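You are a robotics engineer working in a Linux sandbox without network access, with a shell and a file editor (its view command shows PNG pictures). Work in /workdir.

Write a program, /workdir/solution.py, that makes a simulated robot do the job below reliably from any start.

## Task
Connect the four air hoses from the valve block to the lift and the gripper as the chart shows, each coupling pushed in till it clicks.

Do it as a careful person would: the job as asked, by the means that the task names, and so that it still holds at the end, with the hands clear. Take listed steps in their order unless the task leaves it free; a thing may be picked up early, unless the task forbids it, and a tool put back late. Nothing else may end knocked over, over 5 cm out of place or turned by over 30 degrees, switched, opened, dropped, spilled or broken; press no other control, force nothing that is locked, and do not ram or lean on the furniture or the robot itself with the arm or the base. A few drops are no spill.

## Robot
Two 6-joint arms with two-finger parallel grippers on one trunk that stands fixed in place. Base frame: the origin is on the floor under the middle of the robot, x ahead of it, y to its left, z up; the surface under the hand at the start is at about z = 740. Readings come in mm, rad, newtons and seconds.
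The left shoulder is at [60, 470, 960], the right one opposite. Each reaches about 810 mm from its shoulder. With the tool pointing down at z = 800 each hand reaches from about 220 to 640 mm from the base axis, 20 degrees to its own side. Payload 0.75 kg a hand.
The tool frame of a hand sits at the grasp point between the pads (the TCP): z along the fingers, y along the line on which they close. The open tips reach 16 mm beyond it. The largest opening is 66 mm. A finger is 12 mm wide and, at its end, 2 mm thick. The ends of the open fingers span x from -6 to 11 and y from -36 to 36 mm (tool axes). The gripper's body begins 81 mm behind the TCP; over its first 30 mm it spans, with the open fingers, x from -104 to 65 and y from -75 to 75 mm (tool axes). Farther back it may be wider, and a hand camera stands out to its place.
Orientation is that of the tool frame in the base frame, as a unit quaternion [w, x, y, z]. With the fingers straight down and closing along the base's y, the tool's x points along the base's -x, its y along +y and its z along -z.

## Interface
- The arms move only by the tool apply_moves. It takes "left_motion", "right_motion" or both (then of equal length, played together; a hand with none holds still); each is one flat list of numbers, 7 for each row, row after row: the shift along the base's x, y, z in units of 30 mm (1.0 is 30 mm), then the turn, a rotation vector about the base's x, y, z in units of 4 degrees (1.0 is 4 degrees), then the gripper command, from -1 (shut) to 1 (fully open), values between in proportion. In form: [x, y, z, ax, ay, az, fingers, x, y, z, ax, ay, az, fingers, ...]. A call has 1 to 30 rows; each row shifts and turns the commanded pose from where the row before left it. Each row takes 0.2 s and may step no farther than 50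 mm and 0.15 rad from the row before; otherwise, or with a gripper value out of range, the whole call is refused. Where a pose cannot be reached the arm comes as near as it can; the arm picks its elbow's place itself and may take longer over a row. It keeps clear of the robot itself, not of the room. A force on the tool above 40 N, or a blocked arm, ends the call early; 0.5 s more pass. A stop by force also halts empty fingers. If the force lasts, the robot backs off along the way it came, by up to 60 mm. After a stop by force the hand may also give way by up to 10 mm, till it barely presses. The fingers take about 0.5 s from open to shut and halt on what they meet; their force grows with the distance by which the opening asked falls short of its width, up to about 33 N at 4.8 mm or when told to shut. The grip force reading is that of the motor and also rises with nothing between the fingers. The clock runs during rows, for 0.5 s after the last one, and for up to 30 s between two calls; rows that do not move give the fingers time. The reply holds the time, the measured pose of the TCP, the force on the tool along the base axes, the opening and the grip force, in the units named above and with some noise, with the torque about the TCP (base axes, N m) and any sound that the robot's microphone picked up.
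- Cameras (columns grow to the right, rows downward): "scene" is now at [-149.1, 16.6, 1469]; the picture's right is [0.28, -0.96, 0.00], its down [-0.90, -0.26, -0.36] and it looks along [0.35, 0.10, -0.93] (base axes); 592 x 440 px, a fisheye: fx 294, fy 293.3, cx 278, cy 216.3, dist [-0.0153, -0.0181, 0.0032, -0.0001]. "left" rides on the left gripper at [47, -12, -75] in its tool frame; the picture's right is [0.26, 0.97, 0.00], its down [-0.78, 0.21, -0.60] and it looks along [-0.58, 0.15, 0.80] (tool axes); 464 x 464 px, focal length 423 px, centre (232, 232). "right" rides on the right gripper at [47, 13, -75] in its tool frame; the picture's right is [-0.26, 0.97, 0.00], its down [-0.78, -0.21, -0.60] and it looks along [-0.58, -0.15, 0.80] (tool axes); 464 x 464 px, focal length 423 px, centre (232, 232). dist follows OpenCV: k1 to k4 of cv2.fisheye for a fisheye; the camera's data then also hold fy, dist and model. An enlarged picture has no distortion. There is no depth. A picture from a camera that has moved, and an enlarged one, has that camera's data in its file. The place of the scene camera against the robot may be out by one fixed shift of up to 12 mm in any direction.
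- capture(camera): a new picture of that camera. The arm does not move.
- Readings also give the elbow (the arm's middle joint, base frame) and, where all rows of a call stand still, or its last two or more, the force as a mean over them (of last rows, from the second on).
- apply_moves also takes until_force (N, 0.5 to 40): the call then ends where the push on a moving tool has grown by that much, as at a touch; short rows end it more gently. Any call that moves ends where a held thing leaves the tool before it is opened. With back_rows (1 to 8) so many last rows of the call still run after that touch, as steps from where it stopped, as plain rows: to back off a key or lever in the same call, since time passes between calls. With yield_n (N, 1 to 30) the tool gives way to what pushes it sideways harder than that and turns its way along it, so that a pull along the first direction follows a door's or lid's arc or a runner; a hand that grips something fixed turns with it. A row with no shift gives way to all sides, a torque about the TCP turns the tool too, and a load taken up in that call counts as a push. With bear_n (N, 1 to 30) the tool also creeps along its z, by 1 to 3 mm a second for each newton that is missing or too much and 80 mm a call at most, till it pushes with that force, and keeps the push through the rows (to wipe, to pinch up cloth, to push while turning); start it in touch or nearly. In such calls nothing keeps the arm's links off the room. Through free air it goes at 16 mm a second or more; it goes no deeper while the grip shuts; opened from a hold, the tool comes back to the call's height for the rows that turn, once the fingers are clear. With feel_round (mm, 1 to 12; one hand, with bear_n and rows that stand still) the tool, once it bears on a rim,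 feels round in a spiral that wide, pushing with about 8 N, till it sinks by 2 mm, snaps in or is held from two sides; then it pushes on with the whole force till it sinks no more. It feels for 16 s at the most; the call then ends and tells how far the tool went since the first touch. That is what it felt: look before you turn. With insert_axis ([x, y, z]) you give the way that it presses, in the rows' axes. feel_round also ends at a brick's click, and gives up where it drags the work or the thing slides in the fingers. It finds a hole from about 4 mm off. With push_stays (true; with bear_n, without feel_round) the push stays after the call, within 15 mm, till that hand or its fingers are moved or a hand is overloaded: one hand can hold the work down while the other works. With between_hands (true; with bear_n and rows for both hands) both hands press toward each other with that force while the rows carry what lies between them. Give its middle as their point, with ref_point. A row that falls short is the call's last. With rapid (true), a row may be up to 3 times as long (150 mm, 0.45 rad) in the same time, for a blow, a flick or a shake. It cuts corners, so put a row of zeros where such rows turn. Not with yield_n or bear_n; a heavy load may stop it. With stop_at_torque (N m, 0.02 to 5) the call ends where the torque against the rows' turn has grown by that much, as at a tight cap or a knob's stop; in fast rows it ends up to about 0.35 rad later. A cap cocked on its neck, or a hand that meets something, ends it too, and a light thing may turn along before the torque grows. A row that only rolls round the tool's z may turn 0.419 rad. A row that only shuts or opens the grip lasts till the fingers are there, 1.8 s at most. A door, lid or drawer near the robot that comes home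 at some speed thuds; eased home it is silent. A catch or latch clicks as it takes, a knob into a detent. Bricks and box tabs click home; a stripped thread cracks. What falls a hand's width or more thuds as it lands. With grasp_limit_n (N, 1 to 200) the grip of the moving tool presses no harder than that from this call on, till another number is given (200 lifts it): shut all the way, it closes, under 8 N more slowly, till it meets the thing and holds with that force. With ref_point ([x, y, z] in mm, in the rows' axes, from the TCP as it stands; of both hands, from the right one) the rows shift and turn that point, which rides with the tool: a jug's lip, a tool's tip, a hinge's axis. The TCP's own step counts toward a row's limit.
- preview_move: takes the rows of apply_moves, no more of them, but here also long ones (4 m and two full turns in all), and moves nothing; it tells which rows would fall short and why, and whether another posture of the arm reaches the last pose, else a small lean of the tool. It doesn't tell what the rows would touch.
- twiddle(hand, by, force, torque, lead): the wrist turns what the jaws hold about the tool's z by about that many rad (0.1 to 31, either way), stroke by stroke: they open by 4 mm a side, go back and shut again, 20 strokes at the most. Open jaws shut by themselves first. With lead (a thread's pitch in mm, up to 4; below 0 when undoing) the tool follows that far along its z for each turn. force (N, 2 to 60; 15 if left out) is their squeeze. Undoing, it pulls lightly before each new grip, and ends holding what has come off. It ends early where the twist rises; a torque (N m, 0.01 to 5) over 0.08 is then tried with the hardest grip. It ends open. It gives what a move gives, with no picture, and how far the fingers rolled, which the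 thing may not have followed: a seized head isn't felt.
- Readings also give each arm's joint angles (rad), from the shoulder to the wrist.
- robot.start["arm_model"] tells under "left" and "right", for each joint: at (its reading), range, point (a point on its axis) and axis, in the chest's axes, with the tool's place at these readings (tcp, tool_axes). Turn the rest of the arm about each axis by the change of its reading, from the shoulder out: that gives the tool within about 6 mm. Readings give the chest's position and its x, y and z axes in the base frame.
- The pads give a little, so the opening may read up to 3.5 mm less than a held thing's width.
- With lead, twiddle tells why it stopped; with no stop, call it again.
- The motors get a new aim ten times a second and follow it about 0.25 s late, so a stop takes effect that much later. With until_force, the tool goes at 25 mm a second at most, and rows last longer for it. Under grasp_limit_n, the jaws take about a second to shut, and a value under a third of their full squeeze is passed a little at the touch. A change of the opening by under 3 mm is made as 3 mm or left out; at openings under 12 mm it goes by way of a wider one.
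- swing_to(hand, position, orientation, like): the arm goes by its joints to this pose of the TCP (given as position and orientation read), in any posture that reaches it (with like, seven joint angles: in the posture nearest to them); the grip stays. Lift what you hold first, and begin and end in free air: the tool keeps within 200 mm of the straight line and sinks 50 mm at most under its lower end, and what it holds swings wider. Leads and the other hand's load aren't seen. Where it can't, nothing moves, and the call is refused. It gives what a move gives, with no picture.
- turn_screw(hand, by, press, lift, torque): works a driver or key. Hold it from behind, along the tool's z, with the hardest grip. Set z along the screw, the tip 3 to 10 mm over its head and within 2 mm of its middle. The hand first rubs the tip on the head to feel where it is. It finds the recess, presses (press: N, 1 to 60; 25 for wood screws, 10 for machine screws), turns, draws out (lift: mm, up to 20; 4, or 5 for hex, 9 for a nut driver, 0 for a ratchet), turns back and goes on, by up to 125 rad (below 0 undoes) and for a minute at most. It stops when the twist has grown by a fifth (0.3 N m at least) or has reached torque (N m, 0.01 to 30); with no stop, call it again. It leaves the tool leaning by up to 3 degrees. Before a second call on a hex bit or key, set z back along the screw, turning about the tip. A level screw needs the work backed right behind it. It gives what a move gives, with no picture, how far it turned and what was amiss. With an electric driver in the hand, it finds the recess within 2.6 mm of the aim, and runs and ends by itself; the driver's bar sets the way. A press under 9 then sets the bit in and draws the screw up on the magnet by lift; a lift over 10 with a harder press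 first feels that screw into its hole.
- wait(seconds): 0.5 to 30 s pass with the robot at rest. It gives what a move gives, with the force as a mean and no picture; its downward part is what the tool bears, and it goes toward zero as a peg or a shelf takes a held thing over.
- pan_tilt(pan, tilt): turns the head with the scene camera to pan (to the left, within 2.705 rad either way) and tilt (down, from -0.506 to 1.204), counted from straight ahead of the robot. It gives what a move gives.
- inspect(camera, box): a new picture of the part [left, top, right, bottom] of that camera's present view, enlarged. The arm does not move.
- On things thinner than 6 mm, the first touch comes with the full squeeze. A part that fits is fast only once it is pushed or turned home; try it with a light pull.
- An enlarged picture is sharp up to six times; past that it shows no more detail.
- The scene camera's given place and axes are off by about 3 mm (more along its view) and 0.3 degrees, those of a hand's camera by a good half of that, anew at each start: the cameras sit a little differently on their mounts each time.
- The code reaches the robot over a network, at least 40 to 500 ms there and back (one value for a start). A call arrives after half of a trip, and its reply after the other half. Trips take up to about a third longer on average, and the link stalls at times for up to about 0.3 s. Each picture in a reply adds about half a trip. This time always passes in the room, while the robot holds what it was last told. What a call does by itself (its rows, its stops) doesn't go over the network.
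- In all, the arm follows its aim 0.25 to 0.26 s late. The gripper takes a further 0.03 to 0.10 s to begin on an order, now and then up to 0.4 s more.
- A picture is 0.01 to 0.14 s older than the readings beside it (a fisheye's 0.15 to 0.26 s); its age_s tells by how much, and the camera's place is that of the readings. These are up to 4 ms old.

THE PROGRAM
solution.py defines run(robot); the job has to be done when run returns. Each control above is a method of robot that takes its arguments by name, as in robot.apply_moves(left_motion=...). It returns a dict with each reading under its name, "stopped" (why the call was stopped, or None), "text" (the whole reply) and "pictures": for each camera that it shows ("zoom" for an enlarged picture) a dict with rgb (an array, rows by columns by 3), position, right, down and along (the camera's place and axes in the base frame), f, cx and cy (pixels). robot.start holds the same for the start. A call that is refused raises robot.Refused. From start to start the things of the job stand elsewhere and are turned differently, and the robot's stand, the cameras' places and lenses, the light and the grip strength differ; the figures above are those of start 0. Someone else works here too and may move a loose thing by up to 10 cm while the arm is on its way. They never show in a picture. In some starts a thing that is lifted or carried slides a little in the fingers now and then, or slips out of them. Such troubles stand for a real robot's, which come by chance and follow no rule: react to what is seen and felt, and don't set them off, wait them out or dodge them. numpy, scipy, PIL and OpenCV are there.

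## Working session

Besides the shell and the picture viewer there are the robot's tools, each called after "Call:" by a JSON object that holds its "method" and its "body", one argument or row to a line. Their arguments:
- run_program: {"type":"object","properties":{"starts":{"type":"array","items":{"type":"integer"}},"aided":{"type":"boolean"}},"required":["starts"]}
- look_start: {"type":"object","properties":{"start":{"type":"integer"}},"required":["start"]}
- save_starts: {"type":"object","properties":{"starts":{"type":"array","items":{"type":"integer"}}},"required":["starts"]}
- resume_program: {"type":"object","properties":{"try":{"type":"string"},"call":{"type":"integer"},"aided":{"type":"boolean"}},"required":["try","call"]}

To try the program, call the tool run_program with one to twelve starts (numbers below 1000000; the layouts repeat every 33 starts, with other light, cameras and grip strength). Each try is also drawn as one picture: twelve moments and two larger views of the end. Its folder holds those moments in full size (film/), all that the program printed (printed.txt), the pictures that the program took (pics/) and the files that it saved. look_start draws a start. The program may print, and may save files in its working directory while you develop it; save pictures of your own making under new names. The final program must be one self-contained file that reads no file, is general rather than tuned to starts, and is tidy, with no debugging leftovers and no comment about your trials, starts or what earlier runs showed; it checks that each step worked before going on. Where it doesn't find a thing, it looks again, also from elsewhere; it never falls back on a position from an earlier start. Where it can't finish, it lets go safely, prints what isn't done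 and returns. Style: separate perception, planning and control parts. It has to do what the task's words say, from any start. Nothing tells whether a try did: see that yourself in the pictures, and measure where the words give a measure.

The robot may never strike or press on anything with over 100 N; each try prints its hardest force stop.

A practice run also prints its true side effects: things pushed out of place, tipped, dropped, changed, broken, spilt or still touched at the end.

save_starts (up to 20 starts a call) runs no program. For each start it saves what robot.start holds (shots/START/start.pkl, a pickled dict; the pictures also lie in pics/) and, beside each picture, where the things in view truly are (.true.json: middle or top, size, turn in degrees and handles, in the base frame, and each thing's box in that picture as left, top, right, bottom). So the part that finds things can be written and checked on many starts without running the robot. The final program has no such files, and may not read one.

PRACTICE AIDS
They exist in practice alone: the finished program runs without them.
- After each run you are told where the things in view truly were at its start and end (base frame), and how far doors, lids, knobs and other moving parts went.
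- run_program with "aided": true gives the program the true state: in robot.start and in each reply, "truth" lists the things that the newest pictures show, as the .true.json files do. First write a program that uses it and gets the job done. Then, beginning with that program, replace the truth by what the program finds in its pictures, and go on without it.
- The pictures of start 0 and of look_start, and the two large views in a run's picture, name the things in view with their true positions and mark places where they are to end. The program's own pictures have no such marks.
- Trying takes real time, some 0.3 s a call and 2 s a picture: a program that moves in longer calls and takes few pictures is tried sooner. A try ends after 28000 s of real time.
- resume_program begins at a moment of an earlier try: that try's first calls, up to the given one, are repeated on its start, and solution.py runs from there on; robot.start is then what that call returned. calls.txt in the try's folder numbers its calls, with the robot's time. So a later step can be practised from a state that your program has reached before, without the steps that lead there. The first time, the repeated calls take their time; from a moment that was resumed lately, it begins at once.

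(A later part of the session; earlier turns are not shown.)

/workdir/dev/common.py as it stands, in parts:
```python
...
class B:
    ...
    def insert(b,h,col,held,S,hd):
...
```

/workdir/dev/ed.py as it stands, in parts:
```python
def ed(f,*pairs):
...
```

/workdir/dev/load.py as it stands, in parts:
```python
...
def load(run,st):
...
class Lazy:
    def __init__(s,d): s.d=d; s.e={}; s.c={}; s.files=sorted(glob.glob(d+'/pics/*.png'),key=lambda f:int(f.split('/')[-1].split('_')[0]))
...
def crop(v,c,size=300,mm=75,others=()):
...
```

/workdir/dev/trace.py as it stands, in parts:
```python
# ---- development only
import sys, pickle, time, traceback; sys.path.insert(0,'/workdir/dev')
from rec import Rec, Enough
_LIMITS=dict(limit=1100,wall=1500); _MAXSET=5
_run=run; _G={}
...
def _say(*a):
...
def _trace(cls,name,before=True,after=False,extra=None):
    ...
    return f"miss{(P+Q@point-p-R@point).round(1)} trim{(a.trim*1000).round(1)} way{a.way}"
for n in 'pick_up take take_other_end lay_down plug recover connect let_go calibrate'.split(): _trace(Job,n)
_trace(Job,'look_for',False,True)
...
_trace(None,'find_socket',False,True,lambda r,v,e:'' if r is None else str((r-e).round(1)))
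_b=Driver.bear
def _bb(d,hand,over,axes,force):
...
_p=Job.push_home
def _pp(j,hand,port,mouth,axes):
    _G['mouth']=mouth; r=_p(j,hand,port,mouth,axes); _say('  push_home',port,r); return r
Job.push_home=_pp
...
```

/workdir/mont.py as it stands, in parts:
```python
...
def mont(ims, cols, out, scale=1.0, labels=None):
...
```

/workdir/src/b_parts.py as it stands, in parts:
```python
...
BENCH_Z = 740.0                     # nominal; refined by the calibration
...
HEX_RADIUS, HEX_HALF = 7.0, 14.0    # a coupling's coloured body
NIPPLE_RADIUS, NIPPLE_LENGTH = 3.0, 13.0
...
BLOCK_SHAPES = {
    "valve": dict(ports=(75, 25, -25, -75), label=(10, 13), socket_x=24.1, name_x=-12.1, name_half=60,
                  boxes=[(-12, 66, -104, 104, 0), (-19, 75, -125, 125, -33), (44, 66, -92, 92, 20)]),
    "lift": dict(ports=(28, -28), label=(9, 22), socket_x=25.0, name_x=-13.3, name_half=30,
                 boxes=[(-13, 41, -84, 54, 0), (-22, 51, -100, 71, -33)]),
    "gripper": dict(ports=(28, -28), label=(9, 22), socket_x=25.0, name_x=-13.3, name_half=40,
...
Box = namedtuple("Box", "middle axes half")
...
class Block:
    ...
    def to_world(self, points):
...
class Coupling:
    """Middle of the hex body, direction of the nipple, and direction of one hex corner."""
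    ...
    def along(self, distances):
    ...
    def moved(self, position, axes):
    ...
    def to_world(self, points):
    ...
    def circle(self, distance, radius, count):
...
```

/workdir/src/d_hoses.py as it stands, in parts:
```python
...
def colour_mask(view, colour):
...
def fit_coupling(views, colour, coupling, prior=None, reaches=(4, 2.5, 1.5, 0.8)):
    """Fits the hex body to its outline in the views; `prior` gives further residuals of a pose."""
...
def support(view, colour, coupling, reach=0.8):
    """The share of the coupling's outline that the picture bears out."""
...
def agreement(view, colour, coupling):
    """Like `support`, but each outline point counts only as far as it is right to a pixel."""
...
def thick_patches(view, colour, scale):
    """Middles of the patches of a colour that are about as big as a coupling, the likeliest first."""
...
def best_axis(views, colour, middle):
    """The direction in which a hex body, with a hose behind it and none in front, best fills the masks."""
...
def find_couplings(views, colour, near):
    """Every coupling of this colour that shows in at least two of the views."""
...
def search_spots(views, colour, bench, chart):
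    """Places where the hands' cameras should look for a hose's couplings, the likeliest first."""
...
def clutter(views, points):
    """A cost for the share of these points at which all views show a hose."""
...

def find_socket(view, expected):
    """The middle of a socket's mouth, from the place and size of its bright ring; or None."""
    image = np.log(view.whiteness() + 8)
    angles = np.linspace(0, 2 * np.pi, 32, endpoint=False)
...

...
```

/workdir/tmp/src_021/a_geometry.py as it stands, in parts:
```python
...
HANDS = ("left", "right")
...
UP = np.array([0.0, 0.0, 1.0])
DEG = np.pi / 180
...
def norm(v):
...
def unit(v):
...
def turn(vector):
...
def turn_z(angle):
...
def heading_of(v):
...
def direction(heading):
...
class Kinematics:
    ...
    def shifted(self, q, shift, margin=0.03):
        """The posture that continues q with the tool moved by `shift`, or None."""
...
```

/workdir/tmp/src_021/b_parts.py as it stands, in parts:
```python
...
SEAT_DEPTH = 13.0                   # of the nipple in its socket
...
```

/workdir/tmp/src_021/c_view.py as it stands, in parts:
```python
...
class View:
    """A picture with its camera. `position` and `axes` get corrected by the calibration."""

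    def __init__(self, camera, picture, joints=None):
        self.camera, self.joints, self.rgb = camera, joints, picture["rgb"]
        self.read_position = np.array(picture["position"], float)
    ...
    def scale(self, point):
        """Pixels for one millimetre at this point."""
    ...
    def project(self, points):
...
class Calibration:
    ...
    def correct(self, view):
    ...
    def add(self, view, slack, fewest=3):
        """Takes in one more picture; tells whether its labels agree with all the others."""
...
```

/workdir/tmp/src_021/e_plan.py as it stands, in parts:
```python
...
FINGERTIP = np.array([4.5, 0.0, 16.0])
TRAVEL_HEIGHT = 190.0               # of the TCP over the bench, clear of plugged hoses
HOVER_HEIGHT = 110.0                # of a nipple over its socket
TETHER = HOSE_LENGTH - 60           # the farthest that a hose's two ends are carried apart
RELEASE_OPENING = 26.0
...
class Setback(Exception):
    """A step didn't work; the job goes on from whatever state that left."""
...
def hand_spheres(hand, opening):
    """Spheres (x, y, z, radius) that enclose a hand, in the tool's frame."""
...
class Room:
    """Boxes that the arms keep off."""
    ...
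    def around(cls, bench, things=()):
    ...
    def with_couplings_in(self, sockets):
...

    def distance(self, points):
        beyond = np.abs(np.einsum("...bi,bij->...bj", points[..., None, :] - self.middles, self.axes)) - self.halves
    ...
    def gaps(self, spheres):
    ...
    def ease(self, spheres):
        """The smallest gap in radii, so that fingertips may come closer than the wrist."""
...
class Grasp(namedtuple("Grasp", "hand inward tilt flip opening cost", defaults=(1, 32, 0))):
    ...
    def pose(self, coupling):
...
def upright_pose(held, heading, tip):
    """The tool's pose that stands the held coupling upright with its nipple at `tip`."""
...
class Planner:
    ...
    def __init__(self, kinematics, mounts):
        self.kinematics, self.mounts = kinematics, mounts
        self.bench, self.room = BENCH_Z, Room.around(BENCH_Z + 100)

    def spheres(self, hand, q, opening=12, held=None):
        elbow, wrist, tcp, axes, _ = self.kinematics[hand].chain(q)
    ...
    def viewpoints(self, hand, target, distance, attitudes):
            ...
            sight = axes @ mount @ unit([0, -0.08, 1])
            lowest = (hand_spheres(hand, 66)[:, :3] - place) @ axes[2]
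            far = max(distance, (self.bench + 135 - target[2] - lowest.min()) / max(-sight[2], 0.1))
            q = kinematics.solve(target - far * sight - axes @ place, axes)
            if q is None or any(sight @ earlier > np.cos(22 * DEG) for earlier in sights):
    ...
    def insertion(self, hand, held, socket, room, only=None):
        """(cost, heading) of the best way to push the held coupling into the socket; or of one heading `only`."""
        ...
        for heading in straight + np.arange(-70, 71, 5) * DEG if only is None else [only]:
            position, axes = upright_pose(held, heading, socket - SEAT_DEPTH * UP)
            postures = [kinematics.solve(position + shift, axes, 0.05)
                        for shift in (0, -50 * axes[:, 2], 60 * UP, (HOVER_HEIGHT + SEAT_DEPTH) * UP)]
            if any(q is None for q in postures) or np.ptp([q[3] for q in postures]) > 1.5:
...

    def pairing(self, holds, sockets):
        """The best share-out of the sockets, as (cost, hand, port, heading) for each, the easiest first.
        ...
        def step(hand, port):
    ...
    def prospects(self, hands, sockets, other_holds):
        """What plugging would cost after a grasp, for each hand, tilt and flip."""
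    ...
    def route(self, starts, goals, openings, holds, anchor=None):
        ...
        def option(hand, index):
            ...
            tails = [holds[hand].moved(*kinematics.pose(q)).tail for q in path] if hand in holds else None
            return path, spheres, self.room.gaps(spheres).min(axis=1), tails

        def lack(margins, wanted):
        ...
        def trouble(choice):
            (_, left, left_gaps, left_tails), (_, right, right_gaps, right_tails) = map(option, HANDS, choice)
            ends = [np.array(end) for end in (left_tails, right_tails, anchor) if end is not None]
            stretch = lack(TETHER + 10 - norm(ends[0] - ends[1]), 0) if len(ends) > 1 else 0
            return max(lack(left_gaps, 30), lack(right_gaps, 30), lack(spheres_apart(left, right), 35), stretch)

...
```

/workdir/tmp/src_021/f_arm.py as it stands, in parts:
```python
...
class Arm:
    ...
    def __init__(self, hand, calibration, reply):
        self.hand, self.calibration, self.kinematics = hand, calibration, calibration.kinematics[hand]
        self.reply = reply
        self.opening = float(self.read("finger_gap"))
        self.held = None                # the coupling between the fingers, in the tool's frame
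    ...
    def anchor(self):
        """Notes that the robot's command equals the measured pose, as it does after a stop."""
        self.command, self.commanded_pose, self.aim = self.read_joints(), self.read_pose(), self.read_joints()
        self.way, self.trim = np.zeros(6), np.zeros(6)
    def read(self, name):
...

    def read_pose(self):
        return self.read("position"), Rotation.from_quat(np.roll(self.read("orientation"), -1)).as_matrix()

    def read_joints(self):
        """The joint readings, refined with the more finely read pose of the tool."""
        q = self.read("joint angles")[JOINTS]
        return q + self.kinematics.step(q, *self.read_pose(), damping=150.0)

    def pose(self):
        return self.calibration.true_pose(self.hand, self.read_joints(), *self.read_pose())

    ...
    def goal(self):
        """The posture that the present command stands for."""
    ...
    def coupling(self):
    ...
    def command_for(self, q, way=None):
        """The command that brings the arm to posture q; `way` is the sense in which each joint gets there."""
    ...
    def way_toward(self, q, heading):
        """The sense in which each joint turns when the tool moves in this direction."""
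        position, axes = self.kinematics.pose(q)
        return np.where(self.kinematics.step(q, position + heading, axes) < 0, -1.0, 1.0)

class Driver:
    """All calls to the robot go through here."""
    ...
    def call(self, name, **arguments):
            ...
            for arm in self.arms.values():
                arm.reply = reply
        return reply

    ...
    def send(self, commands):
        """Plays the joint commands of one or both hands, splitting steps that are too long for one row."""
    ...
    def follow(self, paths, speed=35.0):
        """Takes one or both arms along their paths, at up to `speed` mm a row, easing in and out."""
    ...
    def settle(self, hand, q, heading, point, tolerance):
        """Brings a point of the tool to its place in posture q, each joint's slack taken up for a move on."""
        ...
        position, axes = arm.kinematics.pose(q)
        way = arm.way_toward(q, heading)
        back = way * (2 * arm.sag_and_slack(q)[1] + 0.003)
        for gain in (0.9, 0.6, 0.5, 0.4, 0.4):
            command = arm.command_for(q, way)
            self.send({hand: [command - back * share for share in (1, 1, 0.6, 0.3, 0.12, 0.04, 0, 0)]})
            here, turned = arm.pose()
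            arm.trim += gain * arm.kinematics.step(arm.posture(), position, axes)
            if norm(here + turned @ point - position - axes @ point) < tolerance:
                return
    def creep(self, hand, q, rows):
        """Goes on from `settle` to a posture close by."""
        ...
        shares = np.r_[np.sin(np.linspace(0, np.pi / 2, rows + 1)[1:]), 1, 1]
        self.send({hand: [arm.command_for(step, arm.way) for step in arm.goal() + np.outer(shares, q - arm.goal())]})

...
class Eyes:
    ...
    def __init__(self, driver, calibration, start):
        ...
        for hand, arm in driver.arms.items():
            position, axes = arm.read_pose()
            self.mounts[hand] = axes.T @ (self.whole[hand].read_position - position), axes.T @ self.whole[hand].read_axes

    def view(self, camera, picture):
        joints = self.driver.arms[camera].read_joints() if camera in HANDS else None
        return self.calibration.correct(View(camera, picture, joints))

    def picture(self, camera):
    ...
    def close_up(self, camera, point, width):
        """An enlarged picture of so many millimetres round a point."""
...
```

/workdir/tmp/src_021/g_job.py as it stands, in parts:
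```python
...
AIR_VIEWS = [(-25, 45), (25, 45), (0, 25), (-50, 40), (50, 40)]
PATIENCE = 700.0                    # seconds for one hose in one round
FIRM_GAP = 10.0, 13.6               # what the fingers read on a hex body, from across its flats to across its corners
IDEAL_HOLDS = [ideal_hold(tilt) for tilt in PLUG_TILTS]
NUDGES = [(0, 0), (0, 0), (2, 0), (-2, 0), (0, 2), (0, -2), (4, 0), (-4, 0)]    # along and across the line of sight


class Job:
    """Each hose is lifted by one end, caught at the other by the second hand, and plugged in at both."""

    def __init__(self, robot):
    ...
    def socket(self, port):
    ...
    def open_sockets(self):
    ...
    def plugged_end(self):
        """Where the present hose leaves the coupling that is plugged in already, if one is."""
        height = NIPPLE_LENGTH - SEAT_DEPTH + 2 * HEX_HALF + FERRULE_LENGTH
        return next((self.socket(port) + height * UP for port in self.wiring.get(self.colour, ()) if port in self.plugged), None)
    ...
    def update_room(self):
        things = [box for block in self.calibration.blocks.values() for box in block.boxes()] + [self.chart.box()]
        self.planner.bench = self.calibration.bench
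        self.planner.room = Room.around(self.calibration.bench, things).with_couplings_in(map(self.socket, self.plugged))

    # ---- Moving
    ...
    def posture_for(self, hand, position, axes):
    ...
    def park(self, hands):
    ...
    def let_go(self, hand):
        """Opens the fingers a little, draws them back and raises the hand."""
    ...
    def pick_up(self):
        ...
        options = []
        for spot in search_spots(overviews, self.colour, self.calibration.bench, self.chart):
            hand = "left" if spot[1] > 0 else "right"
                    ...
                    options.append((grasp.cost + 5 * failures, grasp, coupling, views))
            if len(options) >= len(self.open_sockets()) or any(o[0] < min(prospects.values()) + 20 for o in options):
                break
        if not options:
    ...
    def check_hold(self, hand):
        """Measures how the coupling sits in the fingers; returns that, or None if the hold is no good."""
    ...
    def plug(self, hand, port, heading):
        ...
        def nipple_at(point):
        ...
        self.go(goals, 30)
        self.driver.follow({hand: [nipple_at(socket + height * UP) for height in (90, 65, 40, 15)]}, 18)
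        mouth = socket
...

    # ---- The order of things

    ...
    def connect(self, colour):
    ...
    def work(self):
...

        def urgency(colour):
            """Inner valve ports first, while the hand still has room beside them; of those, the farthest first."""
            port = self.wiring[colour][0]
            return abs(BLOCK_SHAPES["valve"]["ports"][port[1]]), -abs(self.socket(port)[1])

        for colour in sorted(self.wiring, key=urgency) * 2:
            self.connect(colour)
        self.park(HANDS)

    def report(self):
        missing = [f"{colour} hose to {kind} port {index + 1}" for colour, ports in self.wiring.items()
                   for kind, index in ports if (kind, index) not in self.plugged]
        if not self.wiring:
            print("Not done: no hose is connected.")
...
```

```bash
cd /workdir; python3 - <<'E'
import sys; sys.path.insert(0,'/workdir/dev')
from ed import ed
ed('d_hoses.py',
'''def find_socket(''','''def protrusion(view, colour, mouth):
    """How far the coupling in a socket stands proud of it; infinite if none is seen there."""
    def prior(coupling):
        return np.r_[(coupling.along(HEX_HALF) - mouth)[:2] / 0.3, coupling.axis[:2] / 0.02]

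    fits = [fit_coupling([view], colour, Coupling(mouth + (HEX_HALF + height) * UP, -UP, direction(roll * DEG)), prior)
            for height in (0, 4, 8) for roll in (0, 30)]
    best = max(fits, key=lambda coupling: agreement(view, colour, coupling))
    return best.middle[2] - mouth[2] - HEX_HALF if support(view, colour, best) > 0.3 else np.inf


def hose_at_nipple(view, coupling):
    """Whether a hose shows beside the nipple or under it, where it would get pinched."""
    points = np.vstack([coupling.circle(HEX_HALF + distance, 6, 8) for distance in range(5, 20, 2)])
    return clutter([view], points) > 2


def find_socket(''')
ed('e_plan.py',
('TRAVEL_HEIGHT =','TETHER ='),'''ARCH_HEIGHT = 160.0                 # of plugged hoses over the bench
TRAVEL_HEIGHT = 210.0               # of the TCP over the bench
HOVER_HEIGHT = 125.0                # of a nipple over its socket
''',
'''    def distance(self, points):''','''    def with_hoses_at(self, sockets, bench):
        return Room(self.boxes + [Box(np.r_[socket[:2], bench], np.eye(3), [90, 110, ARCH_HEIGHT]) for socket in sockets])

    def distance(self, points):''',
'''        self.bench, self.room = BENCH_Z, Room.around(BENCH_Z + 100)
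''','''        self.bench, self.room = BENCH_Z, Room.around(BENCH_Z + 100)
        self.airspace = self.room       # the room with the arches of the plugged hoses in it
''',
'''            lowest = (hand_spheres(hand, 66)[:, :3] - place) @ axes[2]
            far = max(distance, (self.bench + 135 - target[2] - lowest.min()) / max(-sight[2], 0.1))
''','''            local = hand_spheres(hand, 66)
            for far in distance + np.arange(0, 200, 10):
                middles = target - far * sight + (local[:, :3] - place) @ axes.T
                if middles[:, 2].min() > self.bench + 135 and np.min(self.airspace.distance(middles) - local[:, 3]) > 30:
                    break
''',
'socket - SEAT_DEPTH * UP','socket - NIPPLE_LENGTH * UP',
'(HOVER_HEIGHT + SEAT_DEPTH)','(HOVER_HEIGHT + NIPPLE_LENGTH)',
'''            return path, spheres, self.room.gaps(spheres).min(axis=1), tails
''','''            hoses = min(lack(self.airspace.gaps(spheres).min(axis=1), 20) / 4, 15)
            return path, spheres, max(lack(self.room.gaps(spheres).min(axis=1), 30), hoses), tails
''',
'''(_, left, left_gaps, left_tails), (_, right, right_gaps, right_tails)''','''(_, left, left_lack, left_tails), (_, right, right_lack, right_tails)''',
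'''max(lack(left_gaps, 30), lack(right_gaps, 30), lack(''','''max(left_lack, right_lack, lack(''')
ed('f_arm.py',
'''        self.reply = reply
        self.opening''','''        self.take_in(reply)
        self.opening''',
'self.read_joints(), self.read_pose(), self.read_joints()','self.read_joints(), self.read_pose, self.read_joints()',
'''    def read_pose(self):
        return self.read("position"), Rotation''','''    def take_in(self, reply):
        self.reply = reply
        self.read_pose = self.read("position"), Rotation''',
'*self.read_pose(), damping','*self.read_pose, damping',
'self.read_joints(), *self.read_pose())','self.read_joints(), *self.read_pose)',
'''moves in this direction."""
        position, axes = self.kinematics.pose(q)
        return np.where(self.kinematics.step(q, position + heading, axes) < 0, -1.0, 1.0)''','''moves in this direction; 0 if it hardly turns."""
        position, axes = self.kinematics.pose(q)
        rates = self.kinematics.step(q, position + heading, axes)
        return np.sign(rates) * (np.abs(rates) > 2e-4)''',
'''                arm.reply = reply
''','''                arm.take_in(reply)
''',
'''        way = arm.way_toward(q, heading)
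        back''','''        way = np.where(arm.way_toward(q, heading) < 0, -1.0, 1.0)
        back''',
'(1, 1, 0.6, 0.3, 0.12, 0.04, 0, 0)','(1, 1, 0.6, 0.3, 0.12, 0, 0, 0)',
'''        self.send({hand: [arm.command_for(step, arm.way) for''','''        way = arm.way_toward(q, unit(arm.kinematics.pose(q)[0] - arm.kinematics.pose(arm.goal())[0]))
        self.send({hand: [arm.command_for(step, way) for''',
'''            position, axes = arm.read_pose()
            self.mounts''','''            position, axes = arm.read_pose
            self.mounts''',
'''        joints = self.driver.arms[camera].read_joints() if camera in HANDS else None
        return self.calibration.correct(View(camera, picture, joints))
''','''        view = View(camera, picture)
        if camera in HANDS:
            # A hand's picture also tells where that hand has come to rest since the last reading.
            arm, (place, mount) = self.driver.arms[camera], self.mounts[camera]
            axes = view.read_axes @ mount.T
            arm.read_pose = view.read_position - axes @ place, axes
            view.joints = arm.read_joints()
        return self.calibration.correct(view)
''',
'''            position, axes = arm.read_pose()
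            whole''','''            position, axes = arm.read_pose
            whole''')
ed('c_view.py','def __init__(self, camera, picture, joints=None):','def __init__(self, camera, picture):','camera, joints, picture["rgb"]','camera, None, picture["rgb"]')
ed('g_job.py',
('PATIENCE =','FIRM_GAP'),'''PATIENCE = 600.0                    # seconds for one hose in one round
''',
('NUDGES =','\n\nclass Job'),'''# Where the nipple is aimed in one try after another, along and across the line of sight.
NUDGES = [(0, 0), (0, 0), (0, 0), (1.2, 0), (-1.2, 0), (0, 0), (0, 1), (0, -1), (2.5, 0), (-2.5, 0)]
''',
'NIPPLE_LENGTH - SEAT_DEPTH + 2 * HEX_HALF','2 * HEX_HALF',
'''        self.planner.bench = self.calibration.bench
        self.planner.room = Room.around(self.calibration.bench, things).with_couplings_in(map(self.socket, self.plugged))
''','''        bench, taken = self.calibration.bench, [self.socket(port) for port in self.plugged]
        self.planner.bench, self.planner.room = bench, Room.around(bench, things).with_couplings_in(taken)
        self.planner.airspace = self.planner.room.with_hoses_at(taken, bench)
''',
'''        for spot in search_spots(overviews, self.colour, self.calibration.bench, self.chart):''','''        for rank, spot in enumerate(search_spots(overviews, self.colour, self.calibration.bench, self.chart)):''',
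'''            if len(options) >= len(self.open_sockets()) or any(o[0] < min(prospects.values()) + 20 for o in options):
''','''            seen_enough = rank + len(couplings) >= len(self.open_sockets())
            if any(seen_enough or cost < min(prospects.values()) + 20 for cost, *_ in options):
''',
('''        self.driver.follow({hand: [nipple_at(socket + height''','''    # ---- The order of things'''),'''        self.driver.follow({hand: [nipple_at(socket + height * UP) for height in (100, 70, 40, 15)]}, 18)
        mouth, proud = socket, np.inf
        for nudge in NUDGES:
            mouth, snagged = self.line_up(hand, socket, heading, mouth)
            if snagged or proud < 6:
                self.driver.follow({hand: self.planner.stir(hand, arm.held, nipple_at(mouth + 10 * UP))}, 8)
                mouth, _ = self.line_up(hand, socket, heading, mouth)
            aim = mouth + turn_z(heading) @ [*nudge, 0]
            self.driver.settle(hand, nipple_at(aim + 3 * UP), -UP, arm.held.tip, 0.8)
            self.driver.creep(hand, nipple_at(aim - 3 * UP), 3)
            deep = self.push_home(hand, aim, upright_pose(arm.held, heading, aim)[1])
            proud = protrusion(self.eyes.close_up(hand, mouth + HEX_HALF * UP, 56), self.colour, mouth) if deep else np.inf
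            if proud < 1.4:
                self.plugged.add(port)
                self.update_room()
                self.let_go(hand)
                return self.park([hand])
            self.driver.follow({hand: [nipple_at(aim + 10 * UP)]}, 5)
        arm.firm = False
        raise Setback("the coupling won't go into its socket")

    def line_up(self, hand, socket, heading, mouth):
        """Looks from just above a socket; returns its mouth, and whether a hose is in the way."""
        arm = self.arms[hand]
        self.driver.settle(hand, self.posture_for(hand, *upright_pose(arm.held, heading, mouth + 7 * UP)), -UP, arm.held.tip, 2.5)
        if self.planner.insertion(hand, self.check_hold(hand), socket, self.planner.room, heading)[1] is None:
            raise Setback("the coupling has shifted in the fingers")
        view = self.eyes.close_up(hand, mouth + 4 * UP, 30)
        seen = find_socket(view, mouth)
        return mouth if seen is None else seen, hose_at_nipple(view, arm.coupling())

    def push_home(self, hand, mouth, axes):
        """Pushes ever harder until the latch clicks, and eases off; tells whether the nipple went in deep."""
        bear, clicks = functools.partial(self.driver.bear, hand), self.driver.clicks
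        rocked = [turn(2 * DEG * direction(quarter * np.pi / 2)) @ axes for quarter in range(4)]
        pushes = [(axes, force, least) for force, least in ((4, -9), (8, 1.2), (11, 3.5), (14, 6), (17, 6))]
        pushes += [(turned, force, 6) for force in (20, 23) for turned in [axes, *rocked]]
        centre = mouth
        for turned, force, least_depth in pushes:
            tip = bear(centre, turned, force)
            if centre is mouth and mouth[2] - tip[2] > 3.5:
                centre = tip
            if self.driver.clicks > clicks or mouth[2] - tip[2] < least_depth:
                break
        if self.driver.clicks > clicks:
            # The click comes as the catch is passed, a little before the coupling is seated.
            tip = bear(tip, axes, 15)
        bear(tip, axes, 1)
        return mouth[2] - tip[2] > 6

    def inspect_plugs(self):
        """Looks over all plugged couplings and strikes off any that no longer sits in its socket."""
        self.park(HANDS)
        views = {kind: self.eyes.close_up("scene", self.calibration.blocks[kind].to_world([25, 0, 30]), 230)
                 for kind in {kind for kind, _ in self.plugged}}
        for colour, ports in self.wiring.items():
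            for port in self.plugged.intersection(ports):
                if protrusion(views[port[0]], colour, self.socket(port)) > 2.5:
                    print(f"{colour} hose: a coupling has come loose")
                    self.plugged.remove(port)
        self.update_room()

''',
('''        def urgency(colour):''','''    def report'''),'''        def urgency(colour):
            """Each outer valve port before its neighbour, whose hose droops over it; the farther side first."""
            across = BLOCK_SHAPES["valve"]["ports"][self.wiring[colour][0][1]]
            return across * self.calibration.blocks["valve"].origin[1] < 0, -abs(across)

        for _ in range(3):
            for colour in sorted(self.wiring, key=urgency):
                self.connect(colour)
            self.inspect_plugs()
            if len(self.plugged) == 2 * len(self.wiring):
                return

''')
ed('f_arm.py','''            if norm(here + turned @ point - position - axes @ point) < tolerance:''','''            miss = here + turned @ point - position - axes @ point
            if norm(miss - 0.6 * heading * (heading @ miss)) < tolerance:''')
s=open('/workdir/dev/trace.py').read()
s=s.replace("def _pp(j,hand,port,mouth,axes):\n    _G['mouth']=mouth; r=_p(j,hand,port,mouth,axes); _say('  push_home',port,r); return r","def _pp(j,hand,mouth,axes):\n    _G['mouth']=mouth; r=_p(j,hand,mouth,axes); _say('  push_home',r); return r")
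s=s.replace("_b=Driver.bear","_trace(None,'protrusion',False,True); _trace(None,'hose_at_nipple',False,True); _trace(Planner,'stir')\n_b=Driver.bear").replace("let_go calibrate'","let_go calibrate inspect_plugs'")
s=s.replace("_LIMITS=dict(limit=1100,wall=1500); _MAXSET=5","_LIMITS=dict(limit=1300,wall=3000); _MAXSET=5")
open('/workdir/dev/trace.py','w').write(s)
ed('e_plan.py','''    def pairing(''','''    def stir(self, hand, held, q):
        """A small level round from posture q and back, which lets a hose slip out from under the held coupling."""
        postures = [self.kinematics[hand].shifted(q, 15 * direction(angle)) for angle in np.arange(0, 360, 60) * DEG]
        return [p for p in postures if p is not None and self.room.ease(self.spheres(hand, p, held=held)) > 0.2] + [q]

    def pairing(''')
E
./mk.sh; cat > tmp/t1.py <<'E'
exec(open('/workdir/dev/load.py').read())
for st,sets in ((0,[(20,21),(26,27),(48,49),(54,55),(68,69),(74,75),(88,89),(94,95)]),(17,[(44,45),(44,45,46),(67,68,69),(104,105),(127,128),(127,128,129),(149,150)])):
    V,log=load(21,st)
    for s in sets:
        vs=[V[i] for i in s]; e=vs[-1].e; col=e['colour']; T=[t for t in e['truth'] if t['name']==col+' coupling']
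        near=min((np.array(t['centre']) for t in T),key=lambda c:c[2])
        cs=find_couplings(vs,col,near)
        print(st,s,col,[(c.along(2.5).round(),round((heading_of(-c.axis)/DEG-90+180)%360-180),round(np.arccos(-c.axis[2])/DEG)) for c in cs],[(t['centre'],t['yaw'],t['tilt']) for t in T])
V,log=load(21,0)
for i in (32,35,37,60,63,80,83,100):
    e=V.e[i]; h=e['c']; c=Coupling(*e['held'][h]).moved(*e['tool'][h]); print(i,hose_at_nipple(V[i],c),clutter([V[i]],np.vstack([c.circle(HEX_HALF + distance, 6, 8) for distance in range(5, 20, 2)])))
E
python3 tmp/t1.py
```

```text
0 (20, 21) green [(array([ 264., -218.,  749.]), -97, 95), (array([ 257., -268.,  749.]), -99, 95)] [([262.0, -213.0, 746.0], -98.0, 90), ([255.0, -264.0, 746.0], -98.0, 90)]
0 (26, 27) green [(array([331., -66., 961.]), -34, 2)] [([329.0, -62.0, 960.0], 146.0, 2), ([305.0, -101.0, 1264.0], -35.0, 17)]
0 (48, 49) blue [(array([389., 217., 748.]), -81, 92), (array([381., 268., 748.]), -81, 92)] [([374.0, 274.0, 746.0], -81.0, 90), ([382.0, 223.0, 746.0], -81.0, 90)]
0 (54, 55) blue [(array([336.,  73., 960.]), -156, 2)] [([332.0, 77.0, 959.0], 62.0, 2), ([299.0, 106.0, 1263.0], -148.0, 17)]
0 (68, 69) yellow [(array([276., 394., 746.]), -106, 90), (array([261., 344., 746.]), -106, 90)] [([267.0, 397.0, 746.0], -106.0, 90), ([252.0, 347.0, 746.0], -106.0, 90)]
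0 (74, 75) yellow [(array([337.,  73., 961.]), -142, 2)] [([333.0, 77.0, 960.0], 53.0, 2), ([302.0, 107.0, 1265.0], -146.0, 14)]
0 (88, 89) red [(array([ 430., -407.,  747.]), -78, 90), (array([ 420., -357.,  747.]), -78, 90)] [([419.0, -352.0, 746.0], -78.0, 90), ([429.0, -403.0, 746.0], -78.0, 90)]
0 (94, 95) red [(array([325., -66., 967.]), -24, 3)] [([323.0, -62.0, 965.0], 162.0, 2), ([305.0, -100.0, 1266.0], -34.0, 13)]
17 (44, 45) green [(array([ 198., -255.,  746.]), -81, 89), (array([ 206., -306.,  746.]), -81, 89)] [([194.0, -254.0, 746.0], -81.0, 90), ([202.0, -305.0, 746.0], -81.0, 90)]
17 (44, 45, 46) green [(array([ 198., -255.,  746.]), -82, 88), (array([ 206., -306.,  746.]), -81, 89)] [([194.0, -254.0, 746.0], -81.0, 90), ([202.0, -305.0, 746.0], -81.0, 90)]
17 (67, 68, 69) green [(array([ 206., -306.,  745.]), -81, 90), (array([ 198., -254.,  745.]), -82, 89)] [([194.0, -254.0, 746.0], -81.0, 90), ([202.0, -305.0, 746.0], -81.0, 90)]
17 (104, 105) green [(array([315., -53., 992.]), 61, 41)] [([313.0, -53.0, 992.0], -19.0, 41)]
17 (127, 128) green [] [([308.0, 102.0, 1264.0], 63.0, 15), ([327.0, 95.0, 957.0], 13.0, 49)]
17 (127, 128, 129) green [] [([308.0, 102.0, 1264.0], 63.0, 15), ([327.0, 95.0, 957.0], 13.0, 49)]
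17 (149, 150) green [(array([332., 100., 955.]), 123, 50)] [([311.0, 105.0, 1263.0], 63.0, 15), ([329.0, 98.0, 957.0], 13.0, 49)]
32 True 4.6875
35 False 0.0
37 False 0.0
60 False 0.0
63 False 0.0
80 False 0.0
83 False 0.0
100 False 0.0
```

```bash
cd /workdir; cat > tmp/t1.py <<'E'
exec(open('/workdir/dev/load.py').read())
V,log=load(21,17)
ims=[]; vs=[V[i] for i in (127,128,129,130)]; near=np.array([327,95,957.])
mid=np.array([329,96,957.]); g=Coupling(mid,best_axis(vs[:2],'green',mid)); c=fit_coupling(vs[:2],'green',g); print(g.axis,c.axis,c.middle,[support(v,'green',c,2.0) for v in vs])
for v in vs:
    u=v.project(near).astype(int); s=np.s_[u[1]-60:u[1]+60,u[0]-60:u[0]+60]
    ims+=[crop(v,c,216),cv2.resize(colour_mask(v,'green')[s]*255,(216,216))]
    print(thick_patches(v,'green',v.scale(near)))
mont(ims,8,'tmp/a.png')
print([(c.middle,c.axis) for c in find_couplings(vs,'green',near)])
E
python3 tmp/t1.py
```

```text
[ 0.67  0.28 -0.68] [ 0.64  0.4  -0.66] [326.95  96.22 957.29] [0.9827586206896551, 0.9814814814814815, 1.0, 1.0]
[array([243.04, 199.65])]
[]
[]
[array([224.72, 215.34])]
[(array([327.66,  92.99, 957.82]), array([-0.5 , -0.61,  0.62]))]
```

```bash
cd /workdir; ls; wc -l src/*.py dev/*.py; cat mk.sh; ls runs | tail -20
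```

```text
dev
exp.py
mk.sh
mont.py
old
pics
runs
shots
show.py
solution.py
src
start0
tmp
tr.sh
   163 src/a_geometry.py
   136 src/b_parts.py
   227 src/c_view.py
   340 src/d_hoses.py
   322 src/e_plan.py
   232 src/f_arm.py
   410 src/g_job.py
   100 dev/base.py
    96 dev/common.py
     8 dev/ed.py
    13 dev/heldtest.py
    15 dev/ins.py
    48 dev/load.py
    19 dev/plan_test.py
    30 dev/quads.py
    23 dev/rec.py
    76 dev/trace.py
  2258 total
#!/bin/bash
cd /workdir; if [ "$1" = final ]; then cat src/*.py > solution.py; else cat src/*.py dev/trace.py $@ > solution.py; fi; python3 -m pyflakes solution.py 2>/dev/null | head; python3 -c "import ast;ast.parse(open('solution.py').read())"
008_start7
009_start0
009_start17
009_start18
009_start7
010_start0
011_start0
012_start0
013_start0
014_start0
014_start1
015_start0
016_start0
017_start0
018_start0
019_start0
020_start0
021_start0
021_start17
022_start17
```

```bash
cd /workdir; cat src/a_geometry.py src/b_parts.py
```

```text
import contextlib
import functools
import itertools
import math
import re
from collections import namedtuple

import cv2
import numpy as np
from scipy import ndimage
from scipy.optimize import least_squares, linear_sum_assignment
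from scipy.spatial import cKDTree
from scipy.spatial.transform import Rotation

# ======================================================================================
# Geometry (mm and rad)
# ======================================================================================

HANDS = ("left", "right")
OTHER = {"left": "right", "right": "left"}
SIDE = {"left": 1.0, "right": -1.0}
UP = np.array([0.0, 0.0, 1.0])
DEG = np.pi / 180
JOINTS = [0, 1, 3, 4, 5, 6]


def norm(v):
    return np.linalg.norm(v, axis=-1)


def unit(v):
    v = np.asarray(v, float)
    return v / np.maximum(norm(v), 1e-9)[..., None]


def wrap(angle):
    return (angle + np.pi) % (2 * np.pi) - np.pi


def turn(vector):
    return cv2.Rodrigues(np.asarray(vector, float))[0]


def turn_vector(matrix):
    return Rotation.from_matrix(matrix).as_rotvec()


def turn_x(angle):
    c, s = math.cos(angle), math.sin(angle)
    return np.array([[1.0, 0.0, 0.0], [0.0, c, -s], [0.0, s, c]])


def turn_y(angle):
    c, s = math.cos(angle), math.sin(angle)
    return np.array([[c, 0.0, s], [0.0, 1.0, 0.0], [-s, 0.0, c]])


def turn_z(angle):
    c, s = math.cos(angle), math.sin(angle)
    return np.array([[c, -s, 0.0], [s, c, 0.0], [0.0, 0.0, 1.0]])


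def turn_between(a, b):
    """The shortest turn that takes direction a to direction b."""
    axis = np.cross(a, b)
    return turn(unit(axis) * np.arctan2(norm(axis), np.dot(a, b)))


def orthonormal(matrix):
    u, _, vt = np.linalg.svd(matrix)
    return u @ vt


def heading_of(v):
    return np.arctan2(v[1], v[0])


def direction(heading):
    return turn_z(heading)[:, 0]


def level(v):
    return v * np.array([1.0, 1.0, 0.0])


def tool_axes(heading, lean):
    """Fingers down, then leaned so that they point toward the heading."""
    return turn_z(heading) @ turn_y(np.pi - lean)


class Kinematics:
    """Closed-form kinematics of one arm, sized from the robot's own arm model."""

    def __init__(self, model, chest):
        at = np.array(model["at"])[JOINTS]
        points = np.array(model["point"])[JOINTS] + chest
        axes = np.array(model["axis"])[JOINTS]
        tcp = np.array(model["tcp"]) + chest
        self.low, self.high = np.array(model["range"])[JOINTS].T
        self.shoulder = points[1]
        upper, fore, hand = points[2] - points[1], points[4] - points[2], tcp - points[4]
        self.upper, self.fore, self.hand = norm(upper), norm(fore), norm(hand)
        self.sign = np.sign([axes[0][2], 1, 1, axes[3] @ fore, 1, axes[5] @ hand])
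        outward = turn_z(self.sign[0] * at[0])[:, 0]
        self.crank = np.arctan2(upper @ outward, upper[2]) - at[1]

    def chain(self, q):
        """Elbow, wrist, TCP, tool axes and the six joint axes."""
        a = q * self.sign
        base = turn_z(a[0])
        elbow = self.shoulder + base @ turn_y(a[1] + self.crank)[:, 2] * self.upper
        fore = base @ turn_y(a[1] + a[2] - np.pi / 2) @ turn_x(a[3])
        wrist = elbow + fore[:, 0] * self.fore
        tool = fore @ turn_y(a[4]) @ turn_x(a[5]) @ turn_y(np.pi / 2)
        axes = np.array([UP, base[:, 1], base[:, 1], fore[:, 0], fore[:, 1], tool[:, 2]])
        return elbow, wrist, wrist + tool[:, 2] * self.hand, tool, axes * self.sign[:, None]

    def pose(self, q):
        return self.chain(q)[2:4]

    def jacobian(self, q, point=None):
        elbow, wrist, tcp, _, axes = self.chain(q)
        pivots = np.array([self.shoulder, self.shoulder, elbow, wrist, wrist, wrist])
        return np.vstack([np.cross(axes, (tcp if point is None else point) - pivots).T, axes.T])

    def step(self, q, position, axes, damping=10.0):
        """The small change of the joints that takes the tool from posture q to a pose close by."""
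        here, turned = self.pose(q)
        slope = self.jacobian(q) * np.array([1, 1, 1, 150, 150, 150])[:, None]
        miss = np.r_[position - here, 150 * turn_vector(axes @ turned.T)]
        return np.linalg.solve(slope.T @ slope + damping ** 2 * np.eye(6), slope.T @ miss)

    def arm_angles(self, wrist):
        """The first three joints for this place of the wrist, or None if it is out of reach."""
        d = wrist - self.shoulder
        reach = norm(d)
        if not 60 < reach < self.upper + self.fore - 0.5:
            return None
        at_shoulder = np.arccos((self.upper ** 2 + reach ** 2 - self.fore ** 2) / (2 * self.upper * reach))
        at_elbow = np.arccos((self.upper ** 2 + self.fore ** 2 - reach ** 2) / (2 * self.upper * self.fore))
        slope = np.arccos(d[2] / reach) - at_shoulder
        return np.array([heading_of(d) * self.sign[0], slope - self.crank, np.pi - at_elbow + self.crank])

    def solve(self, position, axes, margin=0.15):
        """The posture for this pose, clear of the joints' limits and of a straight wrist; or None."""
        arm = self.arm_angles(position - axes[:, 2] * self.hand)
        if arm is None:
            return None
        fore = turn_z(arm[0] * self.sign[0]) @ turn_y(arm[1] + arm[2] - np.pi / 2)
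        m = fore.T @ axes @ turn_y(-np.pi / 2)
        wrist = [np.arctan2(m[1, 0], -m[2, 0]), np.arccos(np.clip(m[0, 0], -1, 1)), np.arctan2(m[0, 1], m[0, 2])]
        q = np.r_[arm, wrist * self.sign[3:]]
        return q if self.leeway(q) > margin else None

    def leeway(self, q):
        """How far a posture is from a joint limit, a straight elbow and a straight wrist."""
        return min(np.min(q - self.low), np.min(self.high - q), q[2] - self.crank - 0.2, q[4] - 0.1)

    def shifted(self, q, shift, margin=0.03):
        """The posture that continues q with the tool moved by `shift`, or None."""
        position, axes = self.pose(q)
        moved = self.solve(position + shift, axes, margin)
        return moved if moved is not None and np.abs(moved - q).max() < 1.3 else None


# ======================================================================================
# The parts of the job
# ======================================================================================

BENCH_Z = 740.0                     # nominal; refined by the calibration
BLOCK_HEIGHT = 40.3                 # bench to the labels on a block's top
SOCKET_HEIGHT = 16.0
RING_RADIUS = 3.85                  # the bright ring round a socket's bore
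HEX_RADIUS, HEX_HALF = 7.0, 14.0    # a coupling's coloured body
NIPPLE_RADIUS, NIPPLE_LENGTH = 3.0, 13.0
FERRULE_RADIUS, FERRULE_LENGTH = 4.5, 8.0
HEX_VERTICES = np.array([[end, HEX_RADIUS * math.cos(k * np.pi / 3), HEX_RADIUS * math.sin(k * np.pi / 3)]
                         for end in (HEX_HALF, -HEX_HALF) for k in range(6)])
HOSE_LENGTH, HOSE_BEND = 363.0, 30.0
HUES = {"red": 2.0, "yellow": 49.0, "green": 131.0, "blue": 222.0}
HUE_WIDTHS = {"red": 8.0, "yellow": 12.0, "green": 20.0, "blue": 14.0}
PURITIES = {"red": 0.24, "yellow": 0.27, "green": 0.16, "blue": 0.22}     # least saturation

# A block's frame lies in the middle of its row of port labels, x toward the sockets.
BLOCK_SHAPES = {
    "valve": dict(ports=(75, 25, -25, -75), label=(10, 13), socket_x=24.1, name_x=-12.1, name_half=60,
                  boxes=[(-12, 66, -104, 104, 0), (-19, 75, -125, 125, -33), (44, 66, -92, 92, 20)]),
    "lift": dict(ports=(28, -28), label=(9, 22), socket_x=25.0, name_x=-13.3, name_half=30,
                 boxes=[(-13, 41, -84, 54, 0), (-22, 51, -100, 71, -33)]),
    "gripper": dict(ports=(28, -28), label=(9, 22), socket_x=25.0, name_x=-13.3, name_half=40,
                    boxes=[(-13, 41, -54, 54, 0), (-8, 36, -86, -54, -8), (-22, 51, -100, 71, -33)]),
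}

Box = namedtuple("Box", "middle axes half")


def rectangle(middle, up, left):
    """Corners as a reader sees them: top left, top right, bottom right, bottom left."""
    middle, up, left = (np.array(v, float) for v in (middle, up, left))
    return np.array([middle + up + left, middle + up - left, middle - up - left, middle - up + left])


class Block:
    """The valve block, the lift or the gripper, screwed to the bench."""

    def __init__(self, kind, origin, yaw):
        self.kind, self.shape = kind, BLOCK_SHAPES[kind]
        self.origin, self.yaw = np.array(origin, float), yaw

    def to_world(self, points):
        return np.asarray(points, float) @ turn_z(self.yaw).T + self.origin

    def labels(self):
        """Corners of the port labels and, last, of the name plate on the front."""
        s = self.shape
        tops = [rectangle([0, y, 0], [s["label"][0], 0, 0], [0, s["label"][1], 0]) for y in s["ports"]]
        return self.to_world(tops + [rectangle([s["name_x"], 0, -18.3], [0, 0, 9.1], [0, s["name_half"], 0])])

    def sockets(self):
        return self.to_world([[self.shape["socket_x"], y, SOCKET_HEIGHT] for y in self.shape["ports"]])

    def boxes(self):
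        axes = turn_z(self.yaw)
        parts = [Box(self.to_world([(x0 + x1) / 2, (y0 + y1) / 2, top - 50]), axes, [(x1 - x0) / 2, (y1 - y0) / 2, 50])
                 for x0, x1, y0, y1, top in self.shape["boxes"]]
        return parts + [Box(socket - 10 * UP, axes, [8, 8, 10]) for socket in self.sockets()]


class Chart:
    """The leaning card. Each row has a valve port's number, a coloured bar and where the hose goes."""

    ROWS = (193, 139, 85, 31)
    NUMBER, BAR, GOAL = (-177, -123), (-123, 41), (41, 197)

    def __init__(self, foot, yaw):
        self.foot, self.axes = np.array(foot, float), turn_z(yaw) @ turn_y(29.5 * DEG)

    def point(self, right, up):
        return self.foot + self.axes @ [0, -right, up]

    def bar_ends(self):
        return np.array([[self.point(right, row - 7) for right in self.BAR] for row in self.ROWS])

    def fields(self, column):
        """Corners of the writing in one column, row by row."""
        half = (column[1] - column[0]) / 2 - 4
        return [rectangle(self.point(np.mean(column), row), 16.5 * self.axes[:, 2], half * self.axes[:, 1])
                for row in self.ROWS]

    def box(self):
        return Box(self.point(0, 150) + 40 * self.axes[:, 0], self.axes, [52, 222, 162])


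class Coupling:
    """Middle of the hex body, direction of the nipple, and direction of one hex corner."""

    def __init__(self, middle, axis, corner=None):
        self.middle, self.axis = np.array(middle, float), unit(axis)
        if corner is None:
            corner = np.cross(self.axis, UP if abs(self.axis[2]) < 0.99 else [1, 0, 0])
        self.corner = unit(corner - self.axis * (self.axis @ corner))

    @property
    def tip(self):
        return self.middle + self.axis * (HEX_HALF + NIPPLE_LENGTH)

    @property
    def tail(self):
        return self.middle - self.axis * (HEX_HALF + FERRULE_LENGTH)

    def along(self, distances):
        return self.middle + np.asarray(distances, float)[..., None] * self.axis

    def moved(self, position, axes):
        return Coupling(position + axes @ self.middle, axes @ self.axis, axes @ self.corner)

    def seen_from(self, position, axes):
        return self.moved(-axes.T @ position, axes.T)

    def nudged(self, change):
        axes = turn(change[3:])
        return Coupling(self.middle + change[:3], axes @ self.axis, axes @ self.corner)

    def frame(self):
        return np.array([self.axis, self.corner, np.cross(self.axis, self.corner)])

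    def to_world(self, points):
        return self.middle + np.asarray(points, float) @ self.frame

    def circle(self, distance, radius, count):
        angles = np.arange(count) * 2 * np.pi / count
        return self.to_world(np.c_[np.full(count, distance), radius * np.cos(angles), radius * np.sin(angles)])

    def dangling_mate(self):
        """About where the hose's other coupling hangs when only this one is held."""
        sine, cosine = np.sqrt(np.clip([1 - self.axis[2], 1 + self.axis[2]], 0, 2) / 2)
        drop = HOSE_LENGTH - 2 * HOSE_BEND * (1 - cosine) + HEX_HALF + FERRULE_LENGTH
        return Coupling(self.tail - 1.2 * HOSE_BEND * sine * unit(level(self.axis)) - drop * UP, -UP)
```

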